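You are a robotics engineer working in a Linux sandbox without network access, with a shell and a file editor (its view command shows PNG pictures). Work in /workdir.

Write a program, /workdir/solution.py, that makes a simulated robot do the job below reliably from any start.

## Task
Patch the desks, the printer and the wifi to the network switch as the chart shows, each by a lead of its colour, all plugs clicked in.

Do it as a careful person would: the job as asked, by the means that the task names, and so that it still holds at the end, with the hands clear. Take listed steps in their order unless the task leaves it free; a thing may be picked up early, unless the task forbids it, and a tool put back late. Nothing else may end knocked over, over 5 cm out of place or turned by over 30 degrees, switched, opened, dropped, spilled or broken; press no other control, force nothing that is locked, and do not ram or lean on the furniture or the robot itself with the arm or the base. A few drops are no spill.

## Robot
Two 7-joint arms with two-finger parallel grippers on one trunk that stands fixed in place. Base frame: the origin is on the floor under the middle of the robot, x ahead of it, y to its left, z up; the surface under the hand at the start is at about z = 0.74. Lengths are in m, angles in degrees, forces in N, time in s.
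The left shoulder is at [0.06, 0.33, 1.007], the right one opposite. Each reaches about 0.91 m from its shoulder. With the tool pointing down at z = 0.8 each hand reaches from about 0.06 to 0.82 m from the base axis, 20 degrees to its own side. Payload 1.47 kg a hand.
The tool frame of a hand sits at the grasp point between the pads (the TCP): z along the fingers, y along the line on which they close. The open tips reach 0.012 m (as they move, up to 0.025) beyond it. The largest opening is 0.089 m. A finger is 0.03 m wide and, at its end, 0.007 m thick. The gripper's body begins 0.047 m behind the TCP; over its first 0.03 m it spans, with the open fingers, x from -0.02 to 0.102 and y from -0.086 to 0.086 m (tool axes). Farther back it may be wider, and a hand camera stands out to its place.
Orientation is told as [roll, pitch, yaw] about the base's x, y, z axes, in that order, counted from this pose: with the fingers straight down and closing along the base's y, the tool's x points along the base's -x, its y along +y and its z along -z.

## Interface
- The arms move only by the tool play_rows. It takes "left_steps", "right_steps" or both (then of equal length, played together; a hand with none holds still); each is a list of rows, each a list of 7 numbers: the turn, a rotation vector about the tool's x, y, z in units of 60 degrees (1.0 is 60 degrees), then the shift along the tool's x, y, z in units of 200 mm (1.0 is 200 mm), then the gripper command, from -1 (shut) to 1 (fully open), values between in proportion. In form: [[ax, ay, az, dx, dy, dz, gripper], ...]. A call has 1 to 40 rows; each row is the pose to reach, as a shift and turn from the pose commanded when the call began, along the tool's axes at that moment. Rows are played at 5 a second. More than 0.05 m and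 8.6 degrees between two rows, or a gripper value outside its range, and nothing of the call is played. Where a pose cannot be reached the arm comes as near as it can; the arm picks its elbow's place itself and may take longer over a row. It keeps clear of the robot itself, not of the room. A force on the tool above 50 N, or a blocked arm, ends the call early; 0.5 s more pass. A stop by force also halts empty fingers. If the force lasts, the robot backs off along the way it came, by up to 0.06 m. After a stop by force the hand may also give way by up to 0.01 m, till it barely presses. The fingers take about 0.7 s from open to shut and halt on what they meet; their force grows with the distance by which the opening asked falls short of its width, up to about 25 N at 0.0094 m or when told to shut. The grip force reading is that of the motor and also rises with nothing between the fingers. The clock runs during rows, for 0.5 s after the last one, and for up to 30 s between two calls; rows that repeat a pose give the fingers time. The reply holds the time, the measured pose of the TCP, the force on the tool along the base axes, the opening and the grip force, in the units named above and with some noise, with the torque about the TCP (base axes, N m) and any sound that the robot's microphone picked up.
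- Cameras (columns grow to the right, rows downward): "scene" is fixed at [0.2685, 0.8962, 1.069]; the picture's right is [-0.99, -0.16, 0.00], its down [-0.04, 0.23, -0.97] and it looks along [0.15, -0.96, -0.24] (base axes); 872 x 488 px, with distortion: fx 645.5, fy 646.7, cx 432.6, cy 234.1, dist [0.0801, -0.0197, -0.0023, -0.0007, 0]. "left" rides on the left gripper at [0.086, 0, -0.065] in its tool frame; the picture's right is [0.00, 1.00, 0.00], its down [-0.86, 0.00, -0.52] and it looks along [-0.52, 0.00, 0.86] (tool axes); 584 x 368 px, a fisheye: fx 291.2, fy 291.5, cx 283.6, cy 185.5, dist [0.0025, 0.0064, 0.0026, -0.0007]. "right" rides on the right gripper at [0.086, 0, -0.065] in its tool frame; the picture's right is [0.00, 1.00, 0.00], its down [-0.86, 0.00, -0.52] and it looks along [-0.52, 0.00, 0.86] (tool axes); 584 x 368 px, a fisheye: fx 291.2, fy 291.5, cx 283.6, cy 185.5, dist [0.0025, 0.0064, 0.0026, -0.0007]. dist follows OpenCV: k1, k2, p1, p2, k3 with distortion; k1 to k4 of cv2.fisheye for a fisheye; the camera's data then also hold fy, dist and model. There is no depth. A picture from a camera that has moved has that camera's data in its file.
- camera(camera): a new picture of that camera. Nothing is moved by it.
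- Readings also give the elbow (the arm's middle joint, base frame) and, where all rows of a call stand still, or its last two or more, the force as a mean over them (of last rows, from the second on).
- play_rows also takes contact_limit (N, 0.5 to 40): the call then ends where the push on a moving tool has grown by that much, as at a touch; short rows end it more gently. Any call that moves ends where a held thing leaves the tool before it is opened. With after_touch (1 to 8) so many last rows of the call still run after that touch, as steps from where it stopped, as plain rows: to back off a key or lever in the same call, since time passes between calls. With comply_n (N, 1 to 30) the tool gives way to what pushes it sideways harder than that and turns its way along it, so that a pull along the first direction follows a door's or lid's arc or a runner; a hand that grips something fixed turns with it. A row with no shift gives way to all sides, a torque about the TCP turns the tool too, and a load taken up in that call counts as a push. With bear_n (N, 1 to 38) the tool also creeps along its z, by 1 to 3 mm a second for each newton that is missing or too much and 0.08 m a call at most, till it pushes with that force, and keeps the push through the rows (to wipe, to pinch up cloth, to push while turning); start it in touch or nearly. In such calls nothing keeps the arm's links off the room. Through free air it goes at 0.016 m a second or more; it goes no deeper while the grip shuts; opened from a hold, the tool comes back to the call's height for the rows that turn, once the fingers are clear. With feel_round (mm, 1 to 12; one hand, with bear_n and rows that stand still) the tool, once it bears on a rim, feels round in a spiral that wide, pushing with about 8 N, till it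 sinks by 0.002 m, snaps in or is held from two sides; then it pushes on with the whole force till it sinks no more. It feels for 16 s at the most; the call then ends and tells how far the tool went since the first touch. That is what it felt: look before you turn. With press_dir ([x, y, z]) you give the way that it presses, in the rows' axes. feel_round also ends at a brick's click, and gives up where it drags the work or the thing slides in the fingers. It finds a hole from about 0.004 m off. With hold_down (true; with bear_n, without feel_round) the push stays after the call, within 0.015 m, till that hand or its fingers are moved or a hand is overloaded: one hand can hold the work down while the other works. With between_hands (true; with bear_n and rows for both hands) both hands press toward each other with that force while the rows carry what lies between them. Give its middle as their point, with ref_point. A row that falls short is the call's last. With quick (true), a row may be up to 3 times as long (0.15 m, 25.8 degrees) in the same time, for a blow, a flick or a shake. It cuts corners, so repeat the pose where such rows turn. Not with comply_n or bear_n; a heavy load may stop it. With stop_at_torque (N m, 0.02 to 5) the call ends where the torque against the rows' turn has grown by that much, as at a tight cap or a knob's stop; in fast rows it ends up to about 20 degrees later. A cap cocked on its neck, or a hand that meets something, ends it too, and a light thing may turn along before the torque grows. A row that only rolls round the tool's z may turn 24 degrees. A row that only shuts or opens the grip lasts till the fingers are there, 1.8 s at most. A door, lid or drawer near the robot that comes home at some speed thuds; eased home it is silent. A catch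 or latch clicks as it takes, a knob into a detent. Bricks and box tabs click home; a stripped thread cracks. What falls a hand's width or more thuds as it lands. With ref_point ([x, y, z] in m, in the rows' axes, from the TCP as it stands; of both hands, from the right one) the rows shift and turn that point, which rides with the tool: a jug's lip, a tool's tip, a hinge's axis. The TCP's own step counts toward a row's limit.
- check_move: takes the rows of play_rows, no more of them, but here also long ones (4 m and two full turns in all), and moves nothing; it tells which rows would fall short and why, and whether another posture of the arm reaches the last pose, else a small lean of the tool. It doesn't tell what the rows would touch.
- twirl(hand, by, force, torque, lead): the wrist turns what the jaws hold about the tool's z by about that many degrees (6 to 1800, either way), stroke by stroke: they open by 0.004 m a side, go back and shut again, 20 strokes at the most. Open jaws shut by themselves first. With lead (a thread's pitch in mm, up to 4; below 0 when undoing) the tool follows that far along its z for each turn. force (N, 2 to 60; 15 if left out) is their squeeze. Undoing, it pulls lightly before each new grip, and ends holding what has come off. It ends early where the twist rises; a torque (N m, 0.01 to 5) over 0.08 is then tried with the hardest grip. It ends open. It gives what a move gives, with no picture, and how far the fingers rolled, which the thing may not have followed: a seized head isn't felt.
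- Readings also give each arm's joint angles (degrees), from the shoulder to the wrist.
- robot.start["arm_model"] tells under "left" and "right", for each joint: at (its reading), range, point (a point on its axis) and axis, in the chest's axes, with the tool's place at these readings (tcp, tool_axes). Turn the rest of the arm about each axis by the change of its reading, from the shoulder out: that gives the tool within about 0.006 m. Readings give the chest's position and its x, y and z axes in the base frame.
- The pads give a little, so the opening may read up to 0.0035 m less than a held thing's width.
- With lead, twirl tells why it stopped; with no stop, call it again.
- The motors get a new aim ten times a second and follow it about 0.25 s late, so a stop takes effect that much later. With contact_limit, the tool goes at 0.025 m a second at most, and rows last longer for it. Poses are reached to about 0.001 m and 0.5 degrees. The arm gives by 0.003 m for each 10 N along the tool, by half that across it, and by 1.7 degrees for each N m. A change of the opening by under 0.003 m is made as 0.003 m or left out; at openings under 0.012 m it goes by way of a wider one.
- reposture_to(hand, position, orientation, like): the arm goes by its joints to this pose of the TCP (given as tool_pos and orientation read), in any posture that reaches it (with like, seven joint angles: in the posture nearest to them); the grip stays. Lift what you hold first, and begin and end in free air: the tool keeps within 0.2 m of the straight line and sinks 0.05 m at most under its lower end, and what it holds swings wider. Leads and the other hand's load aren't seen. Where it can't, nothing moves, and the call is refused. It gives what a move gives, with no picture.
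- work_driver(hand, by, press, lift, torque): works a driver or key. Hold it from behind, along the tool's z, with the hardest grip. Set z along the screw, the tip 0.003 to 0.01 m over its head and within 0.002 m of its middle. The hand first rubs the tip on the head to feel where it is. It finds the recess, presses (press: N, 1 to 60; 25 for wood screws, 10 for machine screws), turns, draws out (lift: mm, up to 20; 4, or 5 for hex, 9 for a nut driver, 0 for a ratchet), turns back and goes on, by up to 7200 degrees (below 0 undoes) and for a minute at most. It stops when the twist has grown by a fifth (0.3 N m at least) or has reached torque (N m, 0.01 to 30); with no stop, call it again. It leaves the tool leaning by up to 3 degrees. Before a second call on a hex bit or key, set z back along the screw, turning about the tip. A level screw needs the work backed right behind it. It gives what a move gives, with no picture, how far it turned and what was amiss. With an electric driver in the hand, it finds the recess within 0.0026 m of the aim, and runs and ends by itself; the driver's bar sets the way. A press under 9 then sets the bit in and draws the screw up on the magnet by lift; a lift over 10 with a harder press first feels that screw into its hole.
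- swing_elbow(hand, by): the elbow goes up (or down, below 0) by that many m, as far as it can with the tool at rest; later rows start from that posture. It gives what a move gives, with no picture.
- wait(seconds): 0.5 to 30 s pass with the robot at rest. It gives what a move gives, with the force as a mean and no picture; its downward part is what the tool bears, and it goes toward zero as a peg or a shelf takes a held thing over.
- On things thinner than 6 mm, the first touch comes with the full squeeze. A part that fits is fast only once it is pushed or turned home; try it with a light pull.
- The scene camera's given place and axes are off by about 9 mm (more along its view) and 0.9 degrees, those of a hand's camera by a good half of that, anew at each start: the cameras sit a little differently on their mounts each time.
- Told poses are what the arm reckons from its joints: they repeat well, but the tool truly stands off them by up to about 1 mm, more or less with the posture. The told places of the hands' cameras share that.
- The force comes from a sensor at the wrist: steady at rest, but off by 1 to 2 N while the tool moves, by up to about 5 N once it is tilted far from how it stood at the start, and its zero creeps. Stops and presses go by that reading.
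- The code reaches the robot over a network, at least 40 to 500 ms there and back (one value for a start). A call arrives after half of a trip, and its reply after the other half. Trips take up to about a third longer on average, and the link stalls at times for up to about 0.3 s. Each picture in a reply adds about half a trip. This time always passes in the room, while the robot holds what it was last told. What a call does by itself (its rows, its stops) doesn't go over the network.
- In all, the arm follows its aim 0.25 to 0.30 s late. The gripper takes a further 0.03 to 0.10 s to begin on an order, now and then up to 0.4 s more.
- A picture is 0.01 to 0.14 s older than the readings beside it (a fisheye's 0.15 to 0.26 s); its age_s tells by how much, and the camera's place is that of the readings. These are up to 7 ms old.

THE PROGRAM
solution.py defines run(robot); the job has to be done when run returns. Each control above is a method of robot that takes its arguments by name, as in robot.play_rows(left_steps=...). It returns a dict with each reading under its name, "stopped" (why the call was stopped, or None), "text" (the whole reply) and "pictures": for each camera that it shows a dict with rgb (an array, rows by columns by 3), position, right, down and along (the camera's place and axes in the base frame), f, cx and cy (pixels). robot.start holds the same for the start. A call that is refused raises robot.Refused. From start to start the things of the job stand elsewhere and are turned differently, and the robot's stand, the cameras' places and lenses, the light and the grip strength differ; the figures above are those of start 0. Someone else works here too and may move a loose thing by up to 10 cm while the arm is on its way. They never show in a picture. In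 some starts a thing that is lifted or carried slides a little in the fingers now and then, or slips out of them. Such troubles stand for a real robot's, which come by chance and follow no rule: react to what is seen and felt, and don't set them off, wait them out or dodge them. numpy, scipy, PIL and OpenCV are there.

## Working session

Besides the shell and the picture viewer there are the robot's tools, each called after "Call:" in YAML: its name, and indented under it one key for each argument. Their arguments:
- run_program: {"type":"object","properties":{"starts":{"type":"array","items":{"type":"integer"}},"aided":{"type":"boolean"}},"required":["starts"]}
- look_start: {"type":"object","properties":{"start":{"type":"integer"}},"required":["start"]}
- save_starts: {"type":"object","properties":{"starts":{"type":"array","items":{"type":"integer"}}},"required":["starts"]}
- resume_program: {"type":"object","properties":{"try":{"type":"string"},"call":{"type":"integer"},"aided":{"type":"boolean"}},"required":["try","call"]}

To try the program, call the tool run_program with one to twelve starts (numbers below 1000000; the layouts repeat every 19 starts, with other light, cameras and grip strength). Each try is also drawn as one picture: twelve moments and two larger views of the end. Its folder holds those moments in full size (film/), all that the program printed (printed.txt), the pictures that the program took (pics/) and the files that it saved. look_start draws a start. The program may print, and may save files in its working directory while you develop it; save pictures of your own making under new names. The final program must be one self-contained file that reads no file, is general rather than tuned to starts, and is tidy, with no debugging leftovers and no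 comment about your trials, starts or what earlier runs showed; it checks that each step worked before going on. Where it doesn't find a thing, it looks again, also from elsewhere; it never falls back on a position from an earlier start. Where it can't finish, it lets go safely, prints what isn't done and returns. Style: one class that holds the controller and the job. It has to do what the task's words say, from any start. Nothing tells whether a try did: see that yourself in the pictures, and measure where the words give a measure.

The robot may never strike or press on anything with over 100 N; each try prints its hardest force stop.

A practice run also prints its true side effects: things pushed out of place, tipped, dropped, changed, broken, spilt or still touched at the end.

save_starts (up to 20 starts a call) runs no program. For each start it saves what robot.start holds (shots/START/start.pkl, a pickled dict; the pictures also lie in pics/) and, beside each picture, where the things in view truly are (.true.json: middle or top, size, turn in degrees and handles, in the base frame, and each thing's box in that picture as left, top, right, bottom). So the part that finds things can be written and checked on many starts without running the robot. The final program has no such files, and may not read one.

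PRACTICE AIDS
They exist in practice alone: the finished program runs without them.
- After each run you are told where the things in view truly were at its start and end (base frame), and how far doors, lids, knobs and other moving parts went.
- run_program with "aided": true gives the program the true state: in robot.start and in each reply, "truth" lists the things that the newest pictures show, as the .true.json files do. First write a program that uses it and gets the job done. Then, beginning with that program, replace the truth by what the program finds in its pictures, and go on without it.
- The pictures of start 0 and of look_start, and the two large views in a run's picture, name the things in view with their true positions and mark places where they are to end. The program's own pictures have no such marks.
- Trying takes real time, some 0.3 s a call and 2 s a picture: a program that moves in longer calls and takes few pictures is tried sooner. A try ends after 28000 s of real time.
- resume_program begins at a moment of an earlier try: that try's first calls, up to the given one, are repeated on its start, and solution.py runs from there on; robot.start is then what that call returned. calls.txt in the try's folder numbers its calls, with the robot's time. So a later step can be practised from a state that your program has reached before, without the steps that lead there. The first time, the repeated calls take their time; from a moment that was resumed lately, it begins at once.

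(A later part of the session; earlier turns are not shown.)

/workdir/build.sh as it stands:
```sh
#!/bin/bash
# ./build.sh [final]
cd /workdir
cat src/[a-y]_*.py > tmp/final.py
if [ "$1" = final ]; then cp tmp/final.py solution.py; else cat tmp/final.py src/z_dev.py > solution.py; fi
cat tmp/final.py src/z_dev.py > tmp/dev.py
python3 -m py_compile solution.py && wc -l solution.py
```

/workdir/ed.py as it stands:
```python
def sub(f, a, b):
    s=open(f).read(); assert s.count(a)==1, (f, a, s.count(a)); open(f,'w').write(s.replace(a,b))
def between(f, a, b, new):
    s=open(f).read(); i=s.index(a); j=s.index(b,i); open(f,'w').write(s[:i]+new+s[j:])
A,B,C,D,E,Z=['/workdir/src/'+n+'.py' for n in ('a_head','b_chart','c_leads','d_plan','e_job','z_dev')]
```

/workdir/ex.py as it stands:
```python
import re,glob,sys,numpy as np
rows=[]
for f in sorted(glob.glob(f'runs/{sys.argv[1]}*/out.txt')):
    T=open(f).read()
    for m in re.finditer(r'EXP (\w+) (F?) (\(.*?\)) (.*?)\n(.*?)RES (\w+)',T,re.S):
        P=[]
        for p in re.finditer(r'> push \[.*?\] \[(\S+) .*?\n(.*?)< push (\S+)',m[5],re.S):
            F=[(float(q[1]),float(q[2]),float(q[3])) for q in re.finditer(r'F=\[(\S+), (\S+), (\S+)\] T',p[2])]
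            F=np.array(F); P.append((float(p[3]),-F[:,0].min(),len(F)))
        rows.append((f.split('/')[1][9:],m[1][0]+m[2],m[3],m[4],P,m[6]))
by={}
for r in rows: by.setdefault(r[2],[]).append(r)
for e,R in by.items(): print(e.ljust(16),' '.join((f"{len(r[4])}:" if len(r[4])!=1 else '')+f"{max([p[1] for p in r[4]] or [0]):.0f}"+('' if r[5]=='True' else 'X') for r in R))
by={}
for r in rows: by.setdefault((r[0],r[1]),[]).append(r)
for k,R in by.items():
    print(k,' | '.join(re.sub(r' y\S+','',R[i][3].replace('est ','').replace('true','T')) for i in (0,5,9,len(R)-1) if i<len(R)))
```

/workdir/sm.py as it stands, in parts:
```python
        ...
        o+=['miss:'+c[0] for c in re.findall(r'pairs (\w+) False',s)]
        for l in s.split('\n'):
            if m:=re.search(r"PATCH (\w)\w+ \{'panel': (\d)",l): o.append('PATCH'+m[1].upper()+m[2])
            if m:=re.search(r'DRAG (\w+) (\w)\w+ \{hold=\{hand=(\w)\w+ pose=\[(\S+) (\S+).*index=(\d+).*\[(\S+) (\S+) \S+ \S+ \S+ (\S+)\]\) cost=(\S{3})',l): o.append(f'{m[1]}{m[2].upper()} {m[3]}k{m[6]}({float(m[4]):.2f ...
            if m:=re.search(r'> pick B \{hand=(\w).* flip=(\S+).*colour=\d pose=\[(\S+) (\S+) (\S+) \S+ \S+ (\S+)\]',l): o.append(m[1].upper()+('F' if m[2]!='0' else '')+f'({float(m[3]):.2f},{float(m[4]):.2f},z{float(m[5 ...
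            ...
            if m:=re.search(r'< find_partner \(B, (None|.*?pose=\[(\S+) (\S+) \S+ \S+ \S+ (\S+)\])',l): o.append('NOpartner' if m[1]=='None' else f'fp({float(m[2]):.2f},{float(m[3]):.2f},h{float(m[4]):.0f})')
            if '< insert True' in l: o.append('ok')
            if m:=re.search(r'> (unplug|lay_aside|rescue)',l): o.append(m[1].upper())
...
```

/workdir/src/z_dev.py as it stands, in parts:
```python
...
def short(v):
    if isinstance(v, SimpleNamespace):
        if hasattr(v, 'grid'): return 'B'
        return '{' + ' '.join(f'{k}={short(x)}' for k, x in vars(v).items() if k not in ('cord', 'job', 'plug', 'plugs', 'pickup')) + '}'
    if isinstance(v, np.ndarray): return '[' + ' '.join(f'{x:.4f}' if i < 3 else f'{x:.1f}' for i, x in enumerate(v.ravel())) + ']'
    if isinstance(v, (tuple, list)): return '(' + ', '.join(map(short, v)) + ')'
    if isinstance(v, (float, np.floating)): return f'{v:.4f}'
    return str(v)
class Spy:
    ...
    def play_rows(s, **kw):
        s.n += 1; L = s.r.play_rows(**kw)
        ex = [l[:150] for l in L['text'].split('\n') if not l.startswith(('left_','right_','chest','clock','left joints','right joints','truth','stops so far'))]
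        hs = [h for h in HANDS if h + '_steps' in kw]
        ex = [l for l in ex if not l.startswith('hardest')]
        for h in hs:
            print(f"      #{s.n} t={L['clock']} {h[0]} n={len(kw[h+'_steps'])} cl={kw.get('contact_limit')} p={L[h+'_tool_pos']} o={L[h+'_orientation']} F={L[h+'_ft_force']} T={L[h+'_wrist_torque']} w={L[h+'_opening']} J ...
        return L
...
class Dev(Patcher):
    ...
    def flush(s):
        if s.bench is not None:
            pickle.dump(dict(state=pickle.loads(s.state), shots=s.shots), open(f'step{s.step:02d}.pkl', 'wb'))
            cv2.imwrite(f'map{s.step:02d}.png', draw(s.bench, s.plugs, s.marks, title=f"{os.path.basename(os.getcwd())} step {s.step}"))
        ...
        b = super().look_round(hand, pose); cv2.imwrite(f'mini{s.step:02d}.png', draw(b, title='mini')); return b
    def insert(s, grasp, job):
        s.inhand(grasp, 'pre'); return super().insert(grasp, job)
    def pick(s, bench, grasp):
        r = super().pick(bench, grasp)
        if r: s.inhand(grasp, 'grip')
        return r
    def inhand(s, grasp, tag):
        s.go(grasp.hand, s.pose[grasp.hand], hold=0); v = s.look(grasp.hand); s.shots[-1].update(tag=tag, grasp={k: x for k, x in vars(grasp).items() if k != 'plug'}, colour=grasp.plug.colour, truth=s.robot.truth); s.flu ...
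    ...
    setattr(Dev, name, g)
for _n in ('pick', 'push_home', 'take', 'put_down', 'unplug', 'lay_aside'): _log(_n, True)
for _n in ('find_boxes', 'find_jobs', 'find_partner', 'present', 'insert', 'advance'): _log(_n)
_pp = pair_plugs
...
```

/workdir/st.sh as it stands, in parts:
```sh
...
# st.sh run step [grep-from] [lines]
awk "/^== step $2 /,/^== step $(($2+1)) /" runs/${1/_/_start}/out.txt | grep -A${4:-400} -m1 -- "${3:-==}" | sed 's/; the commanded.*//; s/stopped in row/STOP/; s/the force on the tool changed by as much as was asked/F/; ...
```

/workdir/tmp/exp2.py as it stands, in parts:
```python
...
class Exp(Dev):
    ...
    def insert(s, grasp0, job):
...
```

```bash
cd /workdir && cat > tmp/edit.py <<'EOF'
exec(open('/workdir/ed.py').read())
between(Z, "    def insert(s, grasp, job):", "    def inhand(", """    def insert(s, grasp, job):
        if grasp.flip: s.inhand(grasp, 'pre')
        r = super().insert(grasp, job); print(f'  inhand a{grasp.ahead*1000:.1f} b{grasp.below*1000:.1f} p{grasp.pitch:.1f}'); s.flush(); return r
    def push(s, grasp, job, aim):
        print('  > push', short(aim)); r = super().push(grasp, job, aim); print('  < push', short(r)); return r
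""")
sub(Z, "for _n in ('pick', 'push_home', 'take',", "for _n in ('pick', 'take',")
sub(Z, "'present', 'insert',", "'present', 'push_home', 'insert',")
sub(Z, " T={L[h+'_wrist_torque']}", "")
s=open('sm.py').read()
s=s.replace("""            if '< insert True' in l: o.append('ok')""","""            if '> push [' in l: n+=1
            if '< push_home' in l and n>1: o.append(f'x{n}')
            if '< insert' in l: n=0
            if '< insert True' in l: o.append('ok')""").replace("        for l in s.split('\\n'):","        n=0\n        for l in s.split('\\n'):")
open('sm.py','w').write(s)
EOF
python3 tmp/edit.py; ./build.sh; echo 26 > limit.txt
```

```text
1517 solution.py
```

Call:
run_program:
  starts: [1,2,4,6,7,9]
  aided: true

```text
start 1: the program ran to its end; ended at 1945 s after 1181 calls; force stops 29, the hardest at 169 N; side effects: pack agenda2 tipped; pack village3 tipped; pack agenda2 was pushed out of place; pack village3 was pushed out of place; picture: runs/019_start1/film.png
truly, at the start (base frame, m): blue patch lead middle [0.41, 0.197, 0.743]; blue plug middle [0.532, 0.199, 0.746], turned -97.0 degrees; blue plug middle [0.537, 0.164, 0.746], turned -98.0 degrees; blue patch lead middle [0.574, -0.141, 0.743]; blue plug middle [0.658, -0.16, 0.746], turned -58.0 degrees; blue plug middle [0.679, -0.194, 0.746], turned -58.0 degrees; blue patch lead middle [0.527, 0.464, 0.743]; blue plug middle [0.65, 0.498, 0.746], turned -83.0 degrees; blue plug middle [0.654, 0.458, 0.746], turned -83.0 degrees; green patch lead middle [0.431, 0.008, 0.743]; green plug middle [0.553, 0.045, 0.746], turned -82.0 degrees; green plug middle [0.558, 0.005, 0.746], turned -82.0 degrees; green patch lead middle [0.487, 0.222, 0.747]; green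 plug middle [0.61, 0.241, 0.746], turned -91.0 degrees; green plug middle [0.609, 0.201, 0.746], turned -91.0 degrees; green patch lead middle [0.443, -0.224, 0.743]
truly, at the end (base frame, m): blue patch lead middle [0.265, 0.074, 0.724]; blue plug middle [0.348, 0.157, 0.747], turned 137.0 degrees; blue plug middle [0.378, 0.12, 0.746], turned 110.0 degrees; blue patch lead middle [0.554, 0.17, 0.775]; blue plug middle [0.637, 0.327, 0.78], turned -87.0 degrees; blue plug middle [0.638, 0.001, 0.78], turned -90.0 degrees; blue patch lead middle [0.312, 0.119, 0.744]; blue plug middle [0.392, 0.216, 0.758], turned 146.0 degrees; blue plug middle [0.388, 0.216, 0.746], turned 134.0 degrees; green patch lead middle [0.549, 0.108, 0.76]; green plug middle [0.638, 0.271, 0.78], turned -88.0 degrees; green plug middle [0.638, -0.054, 0.78], turned -92.0 degrees; green patch lead middle [0.524, 0.133, 0.762]; green plug middle [0.638, 0.243, 0.78], turned -88.0 degrees; green plug middle [0.638, 0.03, 0.78], turned -91.0 degrees; green patch lead middle [0.526, 0.19, 0.762]
END steps=26 seated=12 t=1944.4 real=3481 cpu=148

start 2: the program ran to its end; ended at 1884 s after 1099 calls; force stops 0; side effects: none; picture: runs/019_start2/film.png
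truly, at the start (base frame, m): blue patch lead middle [0.431, 0.081, 0.743]; blue plug middle [0.553, 0.116, 0.746], turned -83.0 degrees; blue plug middle [0.558, 0.076, 0.746], turned -83.0 degrees; blue patch lead middle [0.369, -0.111, 0.747]; blue plug middle [0.495, -0.135, 0.747], turned -109.0 degrees; blue plug middle [0.473, -0.187, 0.747], turned -116.0 degrees; blue patch lead middle [0.307, 0.374, 0.743]; blue plug middle [0.434, 0.376, 0.746], turned -98.0 degrees; blue plug middle [0.428, 0.336, 0.746], turned -98.0 degrees; green patch lead middle [0.36, -0.134, 0.757]; green plug middle [0.453, -0.048, 0.748], turned -138.0 degrees; green plug middle [0.481, -0.101, 0.748], turned 17.0 degrees; green patch lead middle [0.359, 0.126, 0.743]; green plug middle [0.47, 0.188, 0.746], turned -69.0 degrees; green plug middle [0.483, 0.15, 0.746], turned -71.0 degrees; green patch lead middle [0.37, -0.237, 0.743]
truly, at the end (base frame, m): blue patch lead middle [0.5, 0.064, 0.762]; blue plug middle [0.588, 0.227, 0.78], turned -89.0 degrees; blue plug middle [0.588, -0.098, 0.78], turned -92.0 degrees; blue patch lead middle [0.479, 0.134, 0.768]; blue plug middle [0.587, 0.013, 0.78], turned 90.0 degrees; blue plug middle [0.588, 0.255, 0.78], turned 91.0 degrees; blue patch lead middle [0.498, 0.119, 0.769]; blue plug middle [0.587, 0.283, 0.78], turned -88.0 degrees; blue plug middle [0.587, -0.042, 0.78], turned -91.0 degrees; green patch lead middle [0.475, 0.036, 0.76]; green plug middle [0.588, 0.143, 0.78], turned -89.0 degrees; green plug middle [0.588, -0.071, 0.78], turned -90.0 degrees; green patch lead middle [0.5, 0.009, 0.76]; green plug middle [0.588, 0.171, 0.78], turned -88.0 degrees; green plug middle [0.588, -0.154, 0.779], turned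 -92.0 degrees; green patch lead middle [0.475, 0.093, 0.76]
END steps=21 seated=16 t=1884.1 real=3357 cpu=128

start 4: the program ran to its end; ended at 2108 s after 1132 calls; force stops 0; side effects: none; picture: runs/019_start4/film.png
truly, at the start (base frame, m): blue patch lead middle [0.486, 0.079, 0.743]; blue plug middle [0.61, 0.106, 0.746], turned -86.0 degrees; blue plug middle [0.612, 0.066, 0.746], turned -86.0 degrees; blue patch lead middle [0.477, -0.161, 0.743]; blue plug middle [0.603, -0.145, 0.746], turned -91.0 degrees; blue plug middle [0.602, -0.185, 0.746], turned -92.0 degrees; blue patch lead middle [0.559, 0.42, 0.743]; blue plug middle [0.677, 0.374, 0.746], turned -120.0 degrees; blue plug middle [0.657, 0.34, 0.746], turned -120.0 degrees; green patch lead middle [0.429, -0.068, 0.743]; green plug middle [0.556, -0.067, 0.746], turned -99.0 degrees; green plug middle [0.55, -0.106, 0.746], turned -99.0 degrees; green patch lead middle [0.431, 0.17, 0.743]; green plug middle [0.554, 0.202, 0.746], turned -84.0 degrees; green plug middle [0.558, 0.163, 0.746], turned -84.0 degrees; green patch lead middle [0.525, -0.306, 0.743]
truly, at the end (base frame, m): blue patch lead middle [0.529, 0.133, 0.769]; blue plug middle [0.638, 0.013, 0.781], turned 90.0 degrees; blue plug middle [0.638, 0.255, 0.78], turned 92.0 degrees; blue patch lead middle [0.55, 0.12, 0.762]; blue plug middle [0.638, 0.283, 0.779], turned -88.0 degrees; blue plug middle [0.638, -0.042, 0.78], turned -92.0 degrees; blue patch lead middle [0.549, 0.064, 0.771]; blue plug middle [0.638, 0.227, 0.78], turned -88.0 degrees; blue plug middle [0.638, -0.098, 0.78], turned -91.0 degrees; green patch lead middle [0.525, 0.092, 0.76]; green plug middle [0.638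, 0.199, 0.78], turned -88.0 degrees; green plug middle [0.638, -0.014, 0.779], turned -91.0 degrees; green patch lead middle [0.549, 0.008, 0.76]; green plug middle [0.637, 0.171, 0.78], turned -88.0 degrees; green plug middle [0.638, -0.154, 0.78], turned -92.0 degrees; green patch lead middle [0.525, 0.037, 0.763]
END steps=21 seated=16 t=2107.6 real=3633 cpu=134

start 6: the program ran to its end; ended at 2521 s after 1336 calls; force stops 0; side effects: none; picture: runs/019_start6/film.png
truly, at the start (base frame, m): blue patch lead middle [0.418, 0.071, 0.743]; blue plug middle [0.536, 0.116, 0.746], turned -78.0 degrees; blue plug middle [0.545, 0.077, 0.746], turned -78.0 degrees; blue patch lead middle [0.561, -0.189, 0.743]; blue plug middle [0.64, -0.23, 0.746], turned -77.0 degrees; blue plug middle [0.65, -0.269, 0.746], turned -77.0 degrees; blue patch lead middle [0.565, 0.429, 0.743]; blue plug middle [0.691, 0.414, 0.746], turned -106.0 degrees; blue plug middle [0.68, 0.375, 0.746], turned -106.0 degrees; green patch lead middle [0.481, -0.158, 0.745]; green plug middle [0.59, -0.12, 0.746], turned -59.0 degrees; green plug middle [0.611, -0.154, 0.746], turned -59.0 degrees; green patch lead middle [0.378, 0.166, 0.743]; green plug middle [0.498, 0.208, 0.746], turned -80.0 degrees; green plug middle [0.505, 0.168, 0.746], turned -80.0 degrees; green patch lead middle [0.412, -0.208, 0.743]
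truly, at the end (base frame, m): blue patch lead middle [0.55, 0.064, 0.764]; blue plug middle [0.638, -0.098, 0.78], turned 88.0 degrees; blue plug middle [0.638, 0.227, 0.779], turned 92.0 degrees; blue patch lead middle [0.404, -0.237, 0.745]; blue plug middle [0.448, -0.161, 0.746], turned 17.0 degrees; blue plug middle [0.462, -0.13, 0.747], turned 18.0 degrees; blue patch lead middle [0.565, 0.429, 0.743]; blue plug middle [0.691, 0.414, 0.746], turned -106.0 degrees; blue plug middle [0.68, 0.375, 0.746], turned -106.0 degrees; green patch lead middle [0.528, 0.051, 0.764]; green plug middle [0.638, 0.143, 0.78], turned -89.0 degrees; green plug middle [0.638, -0.07, 0.78], turned -91.0 degrees; green patch lead middle [0.55, 0.008, 0.761]; green plug middle [0.638, 0.171, 0.78], turned -88.0 degrees; green plug middle [0.638, -0.154, 0.78], turned -92.0 degrees; green patch lead middle [0.525, 0.092, 0.764]
END steps=26 seated=10 t=2519.6 real=4187 cpu=201

start 7: the program ran to its end; ended at 1544 s after 965 calls; force stops 0; side effects: none; picture: runs/019_start7/film.png
truly, at the start (base frame, m): blue patch lead middle [0.386, 0.221, 0.745]; blue plug middle [0.502, 0.158, 0.746], turned -125.0 degrees; blue plug middle [0.462, 0.122, 0.746], turned -131.0 degrees; blue patch lead middle [0.412, -0.08, 0.743]; blue plug middle [0.541, -0.089, 0.746], turned -116.0 degrees; blue plug middle [0.523, -0.125, 0.746], turned -116.0 degrees; blue patch lead middle [0.502, 0.399, 0.743]; blue plug middle [0.613, 0.459, 0.746], turned -69.0 degrees; blue plug middle [0.627, 0.422, 0.746], turned -69.0 degrees; green patch lead middle [0.353, -0.025, 0.743]; green plug middle [0.48, -0.014, 0.746], turned -94.0 degrees; green plug middle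 [0.477, -0.054, 0.746], turned -94.0 degrees; green patch lead middle [0.351, 0.265, 0.744]; green plug middle [0.475, 0.247, 0.746], turned -109.0 degrees; green plug middle [0.469, 0.217, 0.747], turned -104.0 degrees; green patch lead middle [0.494, -0.284, 0.743]
truly, at the end (base frame, m): blue patch lead middle [0.467, 0.066, 0.747]; blue plug middle [0.497, 0.188, 0.746], turned 172.0 degrees; blue plug middle [0.528, 0.166, 0.747], turned 137.0 degrees; blue patch lead middle [0.5, 0.111, 0.764]; blue plug middle [0.588, 0.276, 0.78], turned -86.0 degrees; blue plug middle [0.588, -0.048, 0.779], turned -92.0 degrees; blue patch lead middle [0.5, 0.169, 0.763]; blue plug middle [0.588, 0.333, 0.78], turned -88.0 degrees; blue plug middle [0.588, 0.008, 0.78], turned -92.0 degrees; green patch lead middle [0.475, 0.141, 0.763]; green plug middle [0.588, 0.249, 0.78], turned -88.0 degrees; green plug middle [0.588, 0.036, 0.78], turned -91.0 degrees; green patch lead middle [0.501, 0.056, 0.759]; green plug middle [0.588, 0.221, 0.779], turned -88.0 degrees; green plug middle [0.588, -0.104, 0.78], turned -92.0 degrees; green patch lead middle [0.474, 0.084, 0.765]
END steps=20 seated=14 t=1543.5 real=2895 cpu=117

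start 9: the program ran to its end; ended at 1595 s after 1004 calls; force stops 1, the hardest at 80 N; side effects: none; picture: runs/019_start9/film.png
truly, at the start (base frame, m): blue patch lead middle [0.407, 0.159, 0.743]; blue plug middle [0.533, 0.173, 0.746], turned -93.0 degrees; blue plug middle [0.531, 0.133, 0.746], turned -93.0 degrees; blue patch lead middle [0.473, -0.081, 0.743]; blue plug middle [0.6, -0.078, 0.746], turned -97.0 degrees; blue plug middle [0.595, -0.118, 0.746], turned -97.0 degrees; blue patch lead middle [0.437, 0.462, 0.743]; blue plug middle [0.563, 0.45, 0.746], turned -104.0 degrees; blue plug middle [0.553, 0.412, 0.746], turned -104.0 degrees; green patch lead middle [0.462, -0.01, 0.743]; green plug middle [0.588, 0.001, 0.746], turned -94.0 degrees; green plug middle [0.585, -0.039, 0.746], turned -94.0 degrees; green patch lead middle [0.433, 0.247, 0.743]; green plug middle [0.56, 0.251, 0.746], turned -97.0 degrees; green plug middle [0.555, 0.212, 0.746], turned -97.0 degrees; green patch lead middle [0.455, -0.294, 0.743]
truly, at the end (base frame, m): blue patch lead middle [0.55, 0.114, 0.765]; blue plug middle [0.638, -0.048, 0.779], turned 88.0 degrees; blue plug middle [0.638, 0.277, 0.78], turned 92.0 degrees; blue patch lead middle [0.551, 0.171, 0.76]; blue plug middle [0.638, 0.333, 0.779], turned -90.0 degrees; blue plug middle [0.638, 0.008, 0.78], turned -92.0 degrees; blue patch lead middle [0.528, 0.183, 0.766]; blue plug middle [0.637, 0.305, 0.78], turned -90.0 degrees; blue plug middle [0.637, 0.064, 0.78], turned -90.0 degrees; green patch lead middle [0.55, 0.058, 0.758]; green plug middle [0.638, 0.22, 0.779], turned -87.0 degrees; green plug middle [0.638, -0.104, 0.78], turned -92.0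 degrees; green patch lead middle [0.525, 0.142, 0.762]; green plug middle [0.638, 0.249, 0.78], turned -88.0 degrees; green plug middle [0.638, 0.036, 0.78], turned -92.0 degrees; green patch lead middle [0.525, 0.086, 0.765]
END steps=16 seated=16 t=1595.0 real=3041 cpu=107
```

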